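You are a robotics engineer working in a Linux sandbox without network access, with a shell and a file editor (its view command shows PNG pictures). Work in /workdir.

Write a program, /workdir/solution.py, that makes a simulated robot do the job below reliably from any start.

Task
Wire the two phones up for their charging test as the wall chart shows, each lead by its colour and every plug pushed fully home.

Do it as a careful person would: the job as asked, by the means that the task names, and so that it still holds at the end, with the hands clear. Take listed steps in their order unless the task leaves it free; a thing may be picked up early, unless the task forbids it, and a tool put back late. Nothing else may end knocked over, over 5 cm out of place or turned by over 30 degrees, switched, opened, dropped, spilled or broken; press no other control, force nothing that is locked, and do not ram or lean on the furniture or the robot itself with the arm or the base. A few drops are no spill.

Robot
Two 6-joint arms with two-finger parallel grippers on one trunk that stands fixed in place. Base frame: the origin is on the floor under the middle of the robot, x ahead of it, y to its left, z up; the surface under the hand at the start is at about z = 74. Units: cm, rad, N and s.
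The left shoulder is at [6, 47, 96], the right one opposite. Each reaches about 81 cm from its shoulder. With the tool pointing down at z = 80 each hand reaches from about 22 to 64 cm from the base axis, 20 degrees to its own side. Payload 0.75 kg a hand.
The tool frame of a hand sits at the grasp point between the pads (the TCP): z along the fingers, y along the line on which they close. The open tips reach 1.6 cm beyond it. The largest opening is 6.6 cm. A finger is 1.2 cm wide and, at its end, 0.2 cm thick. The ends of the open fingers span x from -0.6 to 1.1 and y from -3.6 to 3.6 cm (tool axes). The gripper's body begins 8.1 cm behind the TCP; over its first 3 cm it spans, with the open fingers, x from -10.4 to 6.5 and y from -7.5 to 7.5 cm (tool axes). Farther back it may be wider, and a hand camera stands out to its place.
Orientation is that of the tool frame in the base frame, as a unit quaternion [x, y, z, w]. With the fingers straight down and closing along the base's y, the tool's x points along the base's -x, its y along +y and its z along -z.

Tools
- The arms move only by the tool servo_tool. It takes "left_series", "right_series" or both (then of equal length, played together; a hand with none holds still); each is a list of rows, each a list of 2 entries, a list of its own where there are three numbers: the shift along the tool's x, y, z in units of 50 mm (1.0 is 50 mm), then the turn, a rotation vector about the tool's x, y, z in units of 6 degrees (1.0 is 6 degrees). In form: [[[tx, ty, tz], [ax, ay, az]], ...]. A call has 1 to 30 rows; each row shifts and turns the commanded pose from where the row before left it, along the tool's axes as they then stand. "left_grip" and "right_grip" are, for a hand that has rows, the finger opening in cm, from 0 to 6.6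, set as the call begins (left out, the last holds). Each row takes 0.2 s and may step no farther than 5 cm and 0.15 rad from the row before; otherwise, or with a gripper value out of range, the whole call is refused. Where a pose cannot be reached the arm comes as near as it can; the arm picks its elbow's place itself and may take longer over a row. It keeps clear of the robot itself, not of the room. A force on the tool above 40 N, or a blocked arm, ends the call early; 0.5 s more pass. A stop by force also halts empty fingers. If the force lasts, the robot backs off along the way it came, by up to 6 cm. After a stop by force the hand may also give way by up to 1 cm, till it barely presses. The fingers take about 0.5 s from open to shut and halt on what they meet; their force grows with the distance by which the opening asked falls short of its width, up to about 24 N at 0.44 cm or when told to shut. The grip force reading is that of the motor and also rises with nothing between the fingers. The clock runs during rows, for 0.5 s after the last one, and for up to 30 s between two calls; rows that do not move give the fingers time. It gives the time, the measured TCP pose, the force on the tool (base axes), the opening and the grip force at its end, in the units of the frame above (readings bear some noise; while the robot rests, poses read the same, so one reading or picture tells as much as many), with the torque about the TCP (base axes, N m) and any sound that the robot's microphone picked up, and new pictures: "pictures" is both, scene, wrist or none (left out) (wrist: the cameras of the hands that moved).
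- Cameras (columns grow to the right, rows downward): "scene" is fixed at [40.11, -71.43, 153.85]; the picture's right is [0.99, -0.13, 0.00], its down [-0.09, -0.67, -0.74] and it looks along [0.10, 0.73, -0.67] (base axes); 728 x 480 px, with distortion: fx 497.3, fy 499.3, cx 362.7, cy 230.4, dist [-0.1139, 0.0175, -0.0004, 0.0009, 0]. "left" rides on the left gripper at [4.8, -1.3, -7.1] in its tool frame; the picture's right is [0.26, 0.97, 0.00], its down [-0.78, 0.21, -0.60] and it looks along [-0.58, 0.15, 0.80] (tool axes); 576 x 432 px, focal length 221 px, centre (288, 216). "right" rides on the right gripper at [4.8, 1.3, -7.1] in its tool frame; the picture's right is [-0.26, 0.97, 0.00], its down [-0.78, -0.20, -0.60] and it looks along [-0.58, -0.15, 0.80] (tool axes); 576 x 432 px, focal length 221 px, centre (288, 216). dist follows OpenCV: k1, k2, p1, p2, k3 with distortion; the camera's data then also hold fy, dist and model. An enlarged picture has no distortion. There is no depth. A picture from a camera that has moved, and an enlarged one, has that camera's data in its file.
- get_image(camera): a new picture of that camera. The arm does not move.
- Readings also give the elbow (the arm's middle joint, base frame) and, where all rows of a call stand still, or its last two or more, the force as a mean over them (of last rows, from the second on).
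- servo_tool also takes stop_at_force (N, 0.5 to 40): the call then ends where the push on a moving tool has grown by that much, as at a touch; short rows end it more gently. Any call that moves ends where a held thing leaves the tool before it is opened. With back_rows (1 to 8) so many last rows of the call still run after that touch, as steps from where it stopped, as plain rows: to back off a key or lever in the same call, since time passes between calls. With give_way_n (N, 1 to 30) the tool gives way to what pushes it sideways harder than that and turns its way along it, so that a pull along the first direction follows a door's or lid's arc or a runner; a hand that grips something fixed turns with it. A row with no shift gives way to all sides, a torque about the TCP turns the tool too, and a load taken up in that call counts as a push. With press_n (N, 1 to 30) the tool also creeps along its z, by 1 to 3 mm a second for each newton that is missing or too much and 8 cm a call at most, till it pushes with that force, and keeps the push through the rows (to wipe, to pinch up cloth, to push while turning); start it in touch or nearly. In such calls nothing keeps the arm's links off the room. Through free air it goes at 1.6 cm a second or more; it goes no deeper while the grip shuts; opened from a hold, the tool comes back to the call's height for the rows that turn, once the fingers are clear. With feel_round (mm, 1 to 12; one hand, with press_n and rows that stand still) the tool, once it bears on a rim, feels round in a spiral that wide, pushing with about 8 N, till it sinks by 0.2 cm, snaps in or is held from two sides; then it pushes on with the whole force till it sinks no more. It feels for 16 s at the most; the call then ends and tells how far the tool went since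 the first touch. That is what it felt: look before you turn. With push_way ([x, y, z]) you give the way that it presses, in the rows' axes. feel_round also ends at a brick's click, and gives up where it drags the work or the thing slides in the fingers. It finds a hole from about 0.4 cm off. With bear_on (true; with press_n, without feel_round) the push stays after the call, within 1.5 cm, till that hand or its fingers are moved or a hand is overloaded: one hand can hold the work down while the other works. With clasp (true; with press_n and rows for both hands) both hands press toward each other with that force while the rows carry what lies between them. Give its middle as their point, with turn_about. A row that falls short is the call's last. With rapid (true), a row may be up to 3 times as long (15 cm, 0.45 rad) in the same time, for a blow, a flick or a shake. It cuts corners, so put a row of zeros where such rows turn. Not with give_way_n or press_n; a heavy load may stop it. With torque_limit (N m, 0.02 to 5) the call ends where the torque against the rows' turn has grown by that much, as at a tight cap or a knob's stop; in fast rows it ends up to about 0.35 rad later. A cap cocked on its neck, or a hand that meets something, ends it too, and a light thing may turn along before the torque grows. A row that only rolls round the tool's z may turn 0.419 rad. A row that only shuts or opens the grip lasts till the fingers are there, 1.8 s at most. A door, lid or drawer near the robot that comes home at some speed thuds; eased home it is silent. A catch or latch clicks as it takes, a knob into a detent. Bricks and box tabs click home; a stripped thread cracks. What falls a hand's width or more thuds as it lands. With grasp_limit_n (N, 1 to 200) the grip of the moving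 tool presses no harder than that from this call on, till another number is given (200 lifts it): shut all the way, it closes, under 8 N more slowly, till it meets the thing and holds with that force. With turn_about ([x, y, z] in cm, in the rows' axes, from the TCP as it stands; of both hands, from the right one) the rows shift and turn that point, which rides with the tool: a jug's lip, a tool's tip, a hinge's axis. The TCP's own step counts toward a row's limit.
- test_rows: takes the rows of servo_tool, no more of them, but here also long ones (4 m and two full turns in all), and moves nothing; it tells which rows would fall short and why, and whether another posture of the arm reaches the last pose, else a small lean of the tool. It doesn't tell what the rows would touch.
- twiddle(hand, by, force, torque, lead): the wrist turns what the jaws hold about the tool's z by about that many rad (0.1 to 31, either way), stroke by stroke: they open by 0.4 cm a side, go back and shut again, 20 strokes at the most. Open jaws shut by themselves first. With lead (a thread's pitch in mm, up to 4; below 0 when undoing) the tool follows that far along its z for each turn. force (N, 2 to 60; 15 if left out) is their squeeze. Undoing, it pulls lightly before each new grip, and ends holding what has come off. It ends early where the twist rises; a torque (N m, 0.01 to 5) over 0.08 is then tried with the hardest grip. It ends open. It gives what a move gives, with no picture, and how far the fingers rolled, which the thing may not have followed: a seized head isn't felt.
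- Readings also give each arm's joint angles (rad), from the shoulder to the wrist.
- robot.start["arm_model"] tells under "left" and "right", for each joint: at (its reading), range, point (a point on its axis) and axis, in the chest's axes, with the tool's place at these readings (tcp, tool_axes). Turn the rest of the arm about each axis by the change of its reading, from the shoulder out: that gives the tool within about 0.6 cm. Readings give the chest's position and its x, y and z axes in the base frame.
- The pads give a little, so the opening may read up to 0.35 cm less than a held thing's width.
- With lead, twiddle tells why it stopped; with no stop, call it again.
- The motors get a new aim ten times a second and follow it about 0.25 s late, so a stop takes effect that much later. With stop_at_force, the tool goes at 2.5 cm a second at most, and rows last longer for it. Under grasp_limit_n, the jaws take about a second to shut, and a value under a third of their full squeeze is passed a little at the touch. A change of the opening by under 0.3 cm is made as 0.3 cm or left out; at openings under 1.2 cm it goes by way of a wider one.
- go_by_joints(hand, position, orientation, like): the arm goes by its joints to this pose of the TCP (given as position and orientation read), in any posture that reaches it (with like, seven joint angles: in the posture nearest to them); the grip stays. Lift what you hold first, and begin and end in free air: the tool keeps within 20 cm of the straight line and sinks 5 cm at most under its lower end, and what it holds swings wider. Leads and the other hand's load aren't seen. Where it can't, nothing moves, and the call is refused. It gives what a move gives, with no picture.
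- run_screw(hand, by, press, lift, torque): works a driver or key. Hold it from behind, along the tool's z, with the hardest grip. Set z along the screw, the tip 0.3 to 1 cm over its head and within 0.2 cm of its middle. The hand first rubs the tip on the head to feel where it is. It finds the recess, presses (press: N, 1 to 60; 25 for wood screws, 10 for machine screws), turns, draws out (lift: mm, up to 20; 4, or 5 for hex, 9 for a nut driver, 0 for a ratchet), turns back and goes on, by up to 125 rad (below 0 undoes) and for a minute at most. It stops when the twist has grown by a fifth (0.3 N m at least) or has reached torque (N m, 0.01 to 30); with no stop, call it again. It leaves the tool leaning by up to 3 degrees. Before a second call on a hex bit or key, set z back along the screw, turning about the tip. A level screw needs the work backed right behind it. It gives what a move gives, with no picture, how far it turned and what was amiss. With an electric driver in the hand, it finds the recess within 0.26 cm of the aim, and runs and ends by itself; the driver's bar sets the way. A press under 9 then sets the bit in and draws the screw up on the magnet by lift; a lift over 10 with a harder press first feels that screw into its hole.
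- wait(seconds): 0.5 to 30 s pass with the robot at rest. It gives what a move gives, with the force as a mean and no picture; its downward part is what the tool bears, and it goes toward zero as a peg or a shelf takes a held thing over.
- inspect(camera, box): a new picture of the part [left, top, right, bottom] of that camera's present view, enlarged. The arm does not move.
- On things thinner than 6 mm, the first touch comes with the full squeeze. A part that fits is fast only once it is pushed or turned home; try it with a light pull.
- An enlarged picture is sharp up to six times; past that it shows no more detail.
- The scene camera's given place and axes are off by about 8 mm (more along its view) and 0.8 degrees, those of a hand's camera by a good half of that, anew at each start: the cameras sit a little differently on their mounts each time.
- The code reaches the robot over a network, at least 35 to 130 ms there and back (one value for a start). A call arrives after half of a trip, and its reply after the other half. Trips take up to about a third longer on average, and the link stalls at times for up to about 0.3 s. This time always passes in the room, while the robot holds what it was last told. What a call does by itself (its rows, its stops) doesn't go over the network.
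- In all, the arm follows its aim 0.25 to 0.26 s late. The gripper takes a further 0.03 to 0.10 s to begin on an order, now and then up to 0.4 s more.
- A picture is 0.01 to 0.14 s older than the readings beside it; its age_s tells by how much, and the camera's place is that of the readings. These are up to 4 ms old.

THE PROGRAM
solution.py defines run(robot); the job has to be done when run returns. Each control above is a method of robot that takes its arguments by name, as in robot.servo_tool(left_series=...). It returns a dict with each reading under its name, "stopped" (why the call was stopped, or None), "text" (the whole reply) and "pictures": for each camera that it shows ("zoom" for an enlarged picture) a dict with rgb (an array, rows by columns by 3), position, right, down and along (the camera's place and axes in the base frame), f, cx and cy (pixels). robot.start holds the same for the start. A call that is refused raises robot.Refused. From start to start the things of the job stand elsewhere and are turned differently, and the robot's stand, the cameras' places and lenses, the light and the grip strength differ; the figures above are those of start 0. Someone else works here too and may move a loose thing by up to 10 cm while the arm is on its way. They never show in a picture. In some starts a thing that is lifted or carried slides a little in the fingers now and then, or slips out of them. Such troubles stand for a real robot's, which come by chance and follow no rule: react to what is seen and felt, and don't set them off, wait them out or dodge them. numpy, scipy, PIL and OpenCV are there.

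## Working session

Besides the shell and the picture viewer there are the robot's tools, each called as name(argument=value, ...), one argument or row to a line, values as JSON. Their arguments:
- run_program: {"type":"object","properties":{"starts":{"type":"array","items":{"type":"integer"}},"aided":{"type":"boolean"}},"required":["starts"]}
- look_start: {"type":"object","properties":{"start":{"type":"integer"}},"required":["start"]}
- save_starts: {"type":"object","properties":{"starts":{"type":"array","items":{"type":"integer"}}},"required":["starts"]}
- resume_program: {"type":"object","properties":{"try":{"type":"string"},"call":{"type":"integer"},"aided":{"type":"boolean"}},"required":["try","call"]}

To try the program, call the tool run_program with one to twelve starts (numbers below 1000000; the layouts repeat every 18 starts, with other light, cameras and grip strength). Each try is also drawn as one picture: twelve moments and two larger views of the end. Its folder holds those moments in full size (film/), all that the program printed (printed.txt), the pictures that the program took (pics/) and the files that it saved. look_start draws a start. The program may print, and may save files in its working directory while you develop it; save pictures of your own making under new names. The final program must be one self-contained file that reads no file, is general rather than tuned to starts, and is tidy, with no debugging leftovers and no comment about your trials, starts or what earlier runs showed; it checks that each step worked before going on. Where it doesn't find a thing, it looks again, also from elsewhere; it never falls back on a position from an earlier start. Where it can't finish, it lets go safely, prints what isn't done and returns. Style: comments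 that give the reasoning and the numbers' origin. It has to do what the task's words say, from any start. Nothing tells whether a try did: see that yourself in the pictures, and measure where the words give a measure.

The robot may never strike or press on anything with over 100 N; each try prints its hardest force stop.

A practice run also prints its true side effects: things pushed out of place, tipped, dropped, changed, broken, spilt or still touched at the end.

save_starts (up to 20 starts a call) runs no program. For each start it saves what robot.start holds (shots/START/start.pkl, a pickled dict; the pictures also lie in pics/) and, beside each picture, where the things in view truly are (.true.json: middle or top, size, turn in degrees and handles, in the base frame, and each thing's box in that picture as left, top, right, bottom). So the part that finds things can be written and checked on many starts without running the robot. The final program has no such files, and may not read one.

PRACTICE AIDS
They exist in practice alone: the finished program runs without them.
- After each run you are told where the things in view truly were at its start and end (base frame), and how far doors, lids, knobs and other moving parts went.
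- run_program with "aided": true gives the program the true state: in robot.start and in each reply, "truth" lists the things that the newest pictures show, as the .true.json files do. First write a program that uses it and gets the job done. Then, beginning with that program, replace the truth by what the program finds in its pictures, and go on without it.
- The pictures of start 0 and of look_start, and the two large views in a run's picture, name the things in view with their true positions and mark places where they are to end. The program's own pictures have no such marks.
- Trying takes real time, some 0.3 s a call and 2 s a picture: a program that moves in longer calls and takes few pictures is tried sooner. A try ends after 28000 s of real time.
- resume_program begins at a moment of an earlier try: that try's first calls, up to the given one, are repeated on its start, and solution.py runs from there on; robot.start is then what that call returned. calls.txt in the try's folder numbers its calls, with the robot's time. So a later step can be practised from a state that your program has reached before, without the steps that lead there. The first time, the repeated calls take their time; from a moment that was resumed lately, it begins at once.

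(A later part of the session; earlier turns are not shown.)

View /workdir/view/r.png

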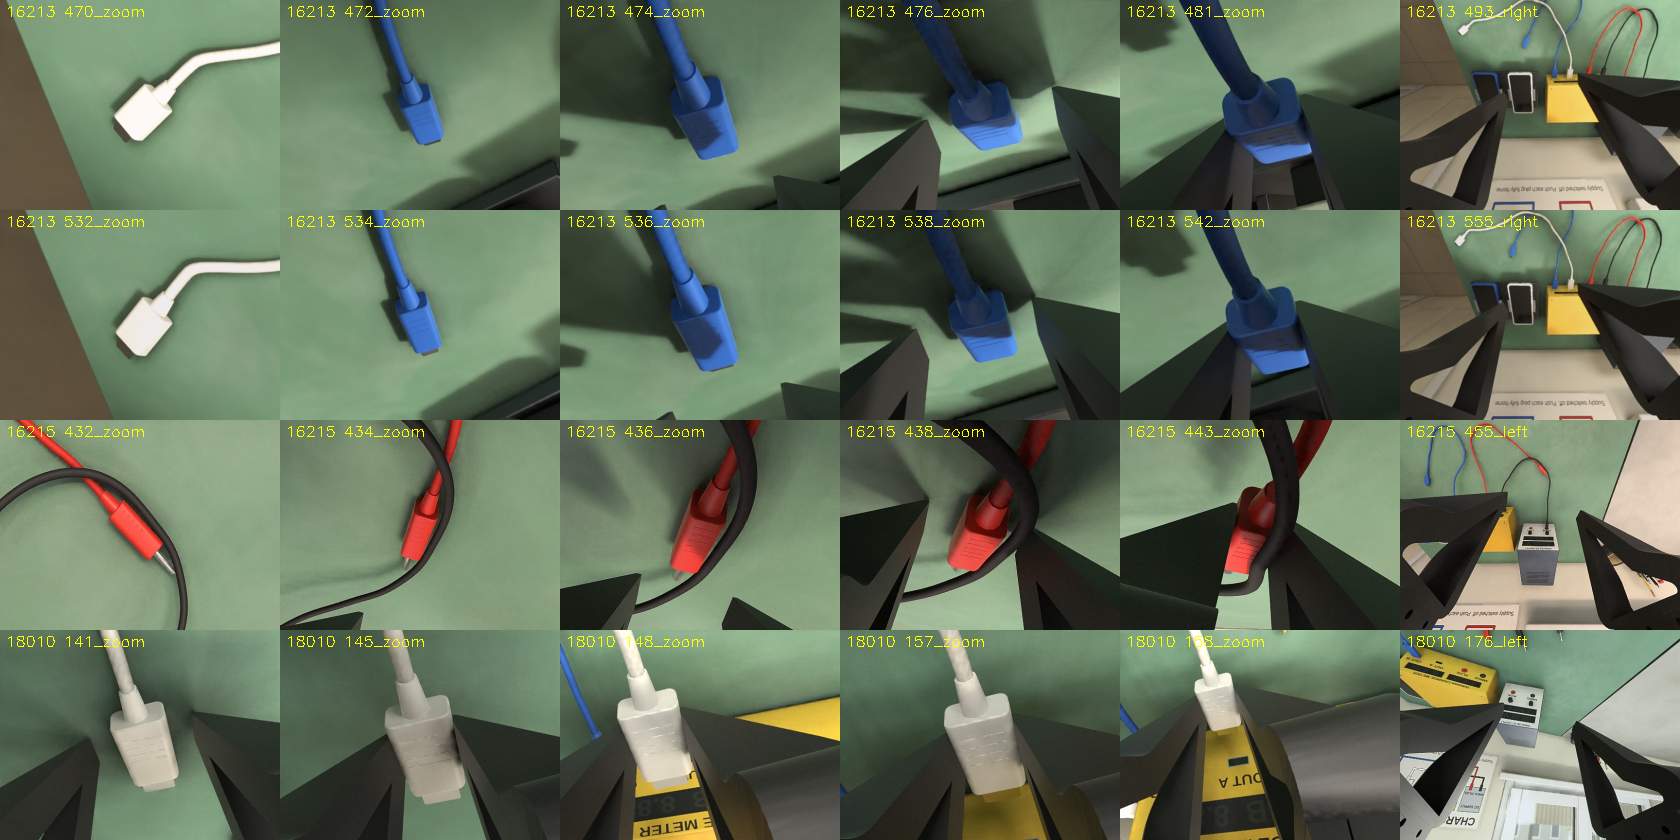

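View /workdir/view/b.png

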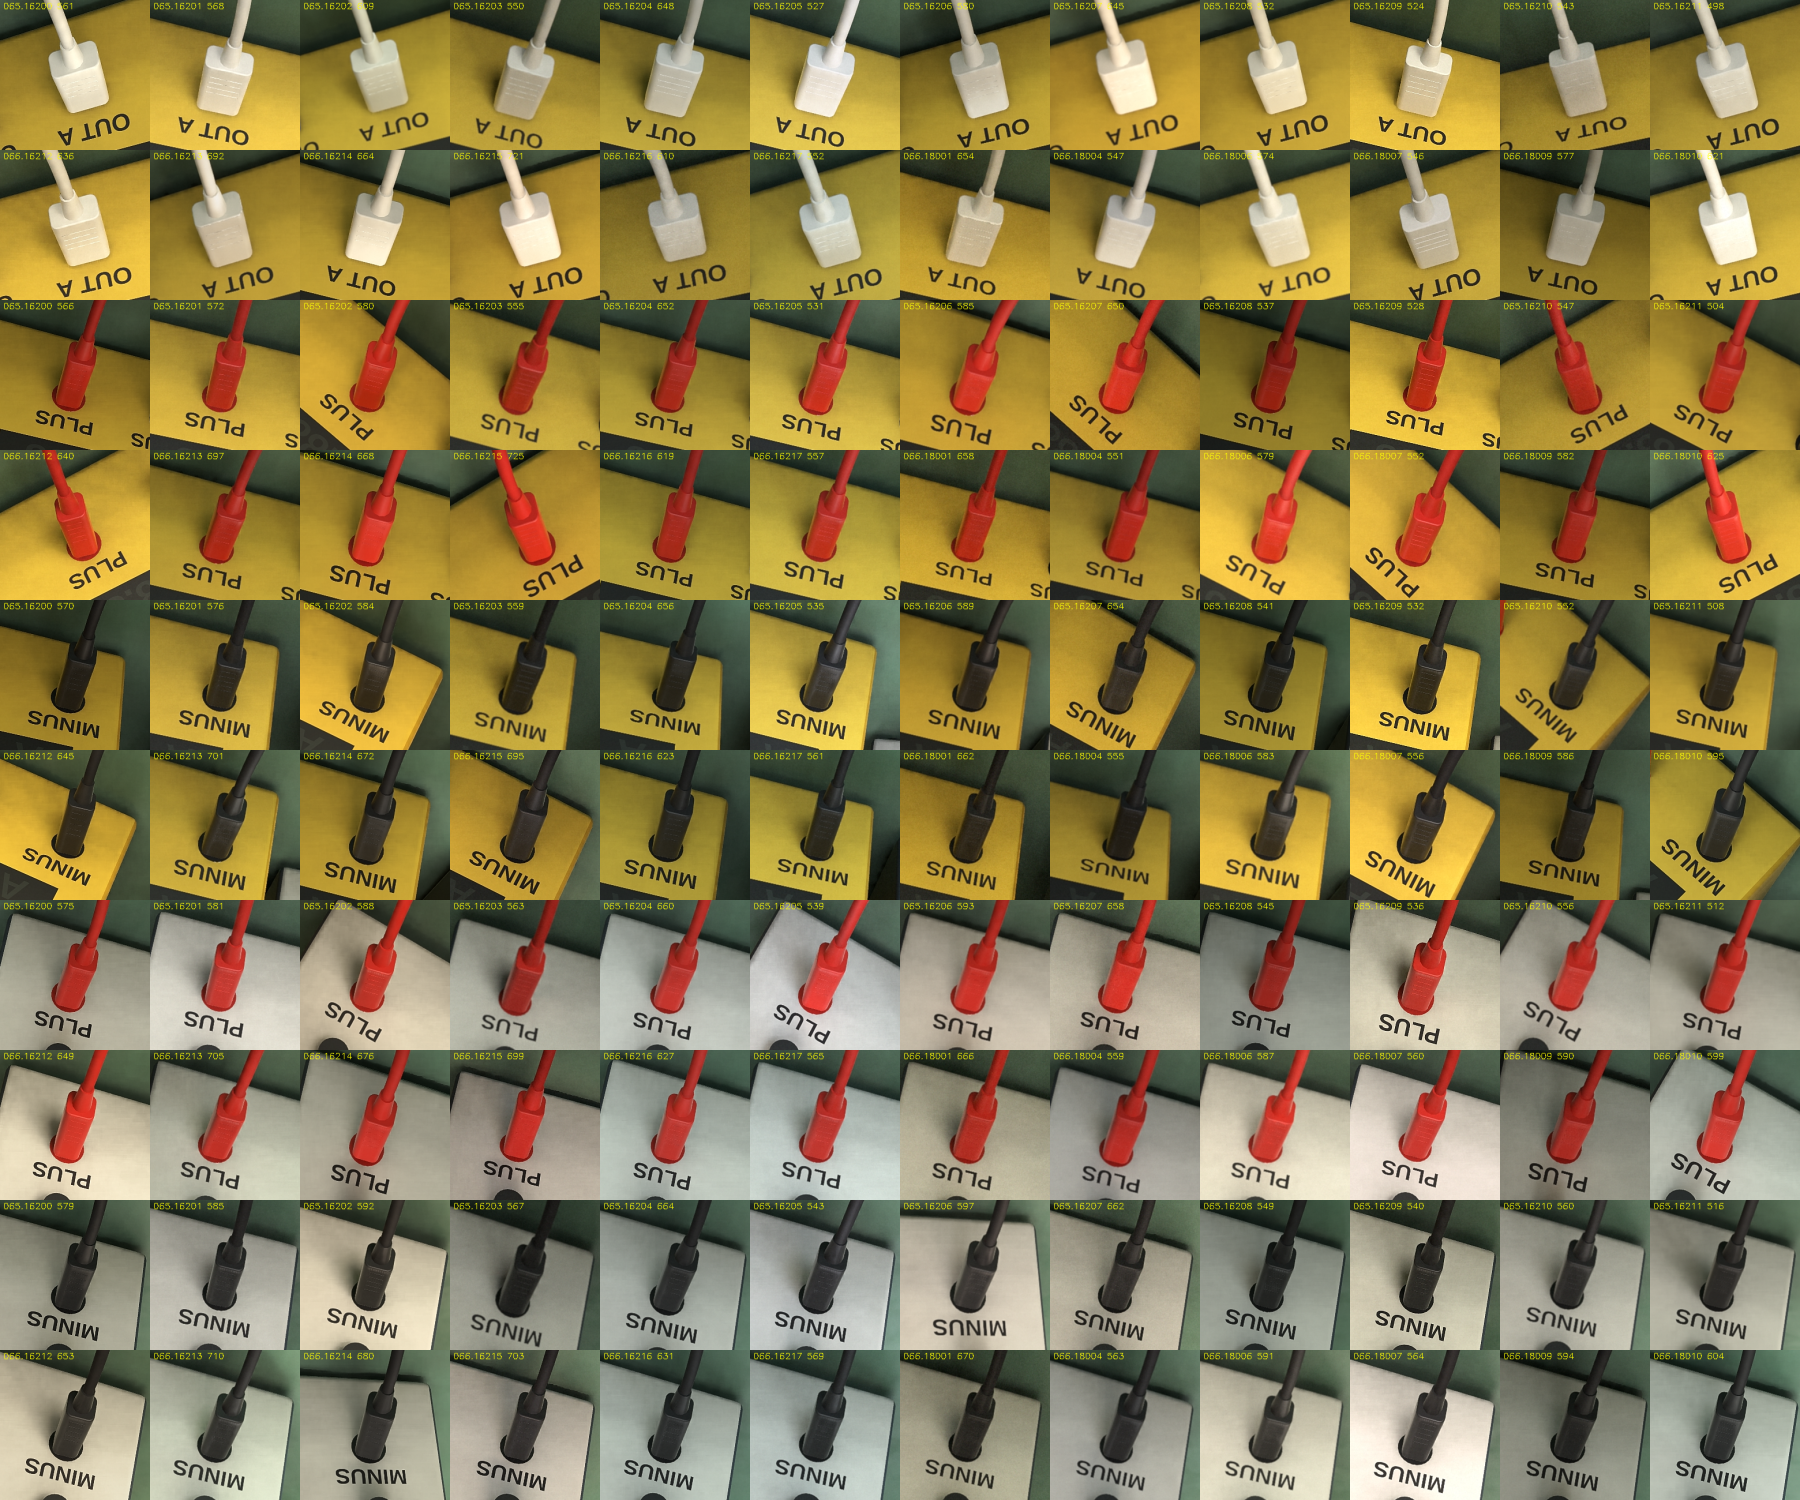

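```bash
cd /workdir; grep -n "def overlaid" -A26 src/*.py | cut -d- -f2- | cut -c1-150; grep -n "def colour_maps" -A32 src/*.py | cut -c1-170; grep -n "overlaid" src/*.py; sed -n 478,488p runs/066_start16213/calls.txt; cat tools/t_h4.py | head -60
```

```text
src/35_finding.py:162:def overlaid(view, shape, where, percent):
163-    """Does a cord cover more than so many percent of the plug's top?
164-
165-    That is of one colour. Light and shade vary it by 0.3 (logs) at most, and gloss fades a strong colour by a fifth.
166-    """
167-    pixels = top_pixels(view, shape, where)
168-    if pixels.shape[1] < 20:
169-        return False
170-    logs = np.log(sample(cv2.GaussianBlur(view.rgb, (0, 0), 2), pixels)[0] + 12)
171-    low, high = np.percentile(logs - 0.75 * logs.mean(1, keepdims=True), (percent, 100 - percent), axis=0)
172-    return (high - low).max() > 0.32 + 0.2 * np.ptp((low + high) / 2)
src/35_finding.py:11:def colour_maps(view):
src/35_finding.py-12-    """How surely each pixel has each colour, from 0 to 1.
src/35_finding.py-13-
src/35_finding.py-14-    Colours are taken relative to the green mat, which cancels the camera's
src/35_finding.py-15-    cast and exposure. In logs of r / g and b / g, greys lie 0.25 and 0.15
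src/35_finding.py-16-    above the mat; white is 0.5 lighter than it and black 0.6 darker.
src/35_finding.py-17-    """
src/35_finding.py-18-    logs = np.log(cv2.GaussianBlur(view.rgb, (0, 0), 0.6) + 4.0)
src/35_finding.py-19-    redness, blueness, light = logs[..., 0] - logs[..., 1], logs[..., 2] - logs[..., 1], logs[..., 1]
src/35_finding.py-20-    mat = (redness < -0.03) & (blueness < 0.0) & (redness + blueness < -0.25) & (light > np.log(40))
src/35_finding.py-21-    if mat.sum() > 200:
src/35_finding.py-22-        redness, blueness, light = (plane - np.median(plane[mat]) for plane in (redness, blueness, light))
src/35_finding.py-23-        # Sunlight falls on parts of the mat, so lightness is taken against the mat close by.
src/35_finding.py-24-        light = light - cv2.blur(light * mat, (41, 41)) / (cv2.blur(mat.astype(np.float32), (41, 41)) + 0.2)
src/35_finding.py-25-    red = ramp(redness, 0.55, 0.9) * ramp(blueness, -0.5, -0.2)
src/35_finding.py-26-    blue = ramp(blueness - 0.5 * redness, 0.25, 0.6) * ramp(light, -1.3, -0.9)
src/35_finding.py-27-    yellow = ramp(blueness, -0.3, -0.6) * ramp(redness, 0.15, 0.3)
src/35_finding.py-28-    plain = (1 - red) * (1 - blue) * (1 - yellow)
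src/35_finding.py-29-    grey = plain * ramp(redness + blueness, 0.12, 0.26)
src/35_finding.py-30-    return {"red": red, "blue": blue, "yellow": yellow, "mat": plain - grey,
src/35_finding.py-31-            "white": grey * ramp(light, -0.2, 0.05), "black": grey * ramp(light, -0.1, -0.35)}
src/35_finding.py-32-
src/35_finding.py-33-
src/35_finding.py-34-def open_view(view):
src/35_finding.py-35-    """1 where the picture is not taken up by the fingers, else 0."""
src/35_finding.py-36-    columns, rows = np.meshgrid(*(np.arange(1.5, size, 4) for size in view.size))
src/35_finding.py-37-    points = view.eye + 40.0 * unit(view.rays(np.c_[columns.ravel(), rows.ravel()]))
src/35_finding.py-38-    free = ~view.behind_fingers(points, 0.1).reshape(rows.shape)
src/35_finding.py-39-    return cv2.resize(free.astype(np.float32), tuple(int(size) for size in view.size))
src/35_finding.py-40-
src/35_finding.py-41-
src/35_finding.py-42-# Places on and before each device, with the colour that shows there.
src/35_finding.py-43-DEVICE_COLOURS = {
src/35_finding.py:159:    return np.mean(bare) < 0.95 or overlaid(view, shape, where, 15)
src/35_finding.py:162:def overlaid(view, shape, where, percent):
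src/50_hand.py:354:        end.snagged = overlaid(view, end.shape, view.tool @ self.held, 12)
src/55_overview.py:70:                keep(fit); note(self.hand, "loose", end.colour, shape.name, six(fit.pose), [round(fit.share, 2)], fit.count, crowded(view, shape, fit.pose), overlaid(view, shape, fit.pose, 15), filled(view, shape, fit.pose))  #dev
478 748.7 s servo_tool
479 753.2 s servo_tool
480 753.3 s get_image
481 753.7 s inspect
482 754.6 s inspect
483 759.0 s servo_tool
484 759.1 s inspect
485 762.1 s servo_tool
486 762.1 s inspect
487 764.7 s servo_tool
488 764.7 s inspect
"""replay find_held on sets/h_*: t_h4.py OUT [patch.py]"""
__name__='x'
exec(open('/workdir/tools/rp407.py').read())
from multiprocessing import Pool
for p in sys.argv[2:]: exec(open(p).read())
def mk(it):
    devs=[Device(n) for n in("supply","meter","holder")]; ends=wall_chart(*devs)
    for d,o in zip(devs,it['devs']): d.pose=o[0]
    for e,o in zip(ends,it['es']): e.home,e.roll=o[:2]
    p=dict(it['pic']); p['rgb']=cv2.imdecode(p['rgb'],1); v=View(p,it['tool'],it['mount'],it['opening'])
    h=Hand.__new__(Hand); h.tool=v.tool; h.opening=v.opening; h.look_at=lambda *a:v
    return h,ends[it['end']],v
def one(f):
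    out=[]
    for it in pickle.load(open(f,'rb')):
        if it['kind']!='find': continue
        h,e,v=mk(it); h.held=it['held0']; ok=True; LAST[:]=[]
        try: h.find_held(e)
        except Setback: ok=False
        if not LAST: continue
        pv=lambda a,b: np.degrees(twist(inverse(a)@b)[4])
        out.append(dict(r=it['r'],n=it['n'],end=it['end'],ok=ok,share=LAST[0].share,count=LAST[0].count,moved=pv(it['held0'],h.held),err=pv(it['final'],h.held),snap=it['ok'],held=h.held))
    return out
if sys.argv[1]!='-':
  import __main__; __main__.one=one; one.__module__='__main__'
  with Pool(2) as P: R=sum(P.map(one,sorted(glob.glob('/workdir/sets/h_*.pkl'))),[])
  pickle.dump(R,open(f'/tmp/{sys.argv[1]}.pkl','wb'))
  print(len(R),'fail',sum(not r['ok'] for r in R))
  for i in range(8):
    X=[r for r in R if r['end']==i]; print(i,len(X),'share',np.percentile([r['share'] for r in X],[2,10,50]),'|err|',np.percentile([abs(r['err']) for r in X if r['snap']],[50,90,98]),'|moved|',np.percentile([abs(r['moved']) for r in X],[50,90,98]))
  for r in R:
    if not r['ok'] or abs(r['moved'])>7 or abs(r['err'])>5: print(r['r'][:3],r['r'][9:],r['n'],r['end'],'ok' if r['ok'] else 'FAIL','sh %.2f %d moved %.0f err %.0f'%(r['share'],r['count'],r['moved'],r['err']),'snap' if r['snap'] else '')
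```

View /workdir/runs/066_start16213/pics/542_zoom.png

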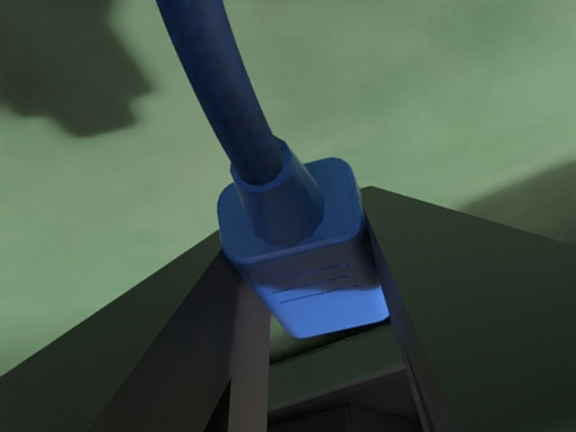

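```bash
cd /workdir && python3 - <<'PY'
import cv2,numpy as np
for n,quad in ((542,[(262,272),(352,254),(376,312),(300,328)]),):
    im=cv2.imread(f'runs/066_start16213/pics/{n}_zoom.png')[...,::-1].astype('f4')
    m=np.zeros(im.shape[:2],'u1'); cv2.fillConvexPoly(m,np.array(quad),1)
    logs=np.log(cv2.GaussianBlur(im,(0,0),2)[m>0]+12)
    lo,hi=np.percentile(logs-0.75*logs.mean(1,keepdims=True),(12,88),axis=0)
    print(n,'range',(hi-lo).max(),'limit',0.32+0.2*np.ptp((lo+hi)/2))
PY
md5sum solution.py; grep -nE "open\(|pickle|import os|note\(|#dev|truth|[Ss]tart [0-9]|trial" solution.py
```

```text
542 range 0.46340446472167973 limit 0.44776414108276374
13676c3276cbd22ccecfe7b09dced500  solution.py
```

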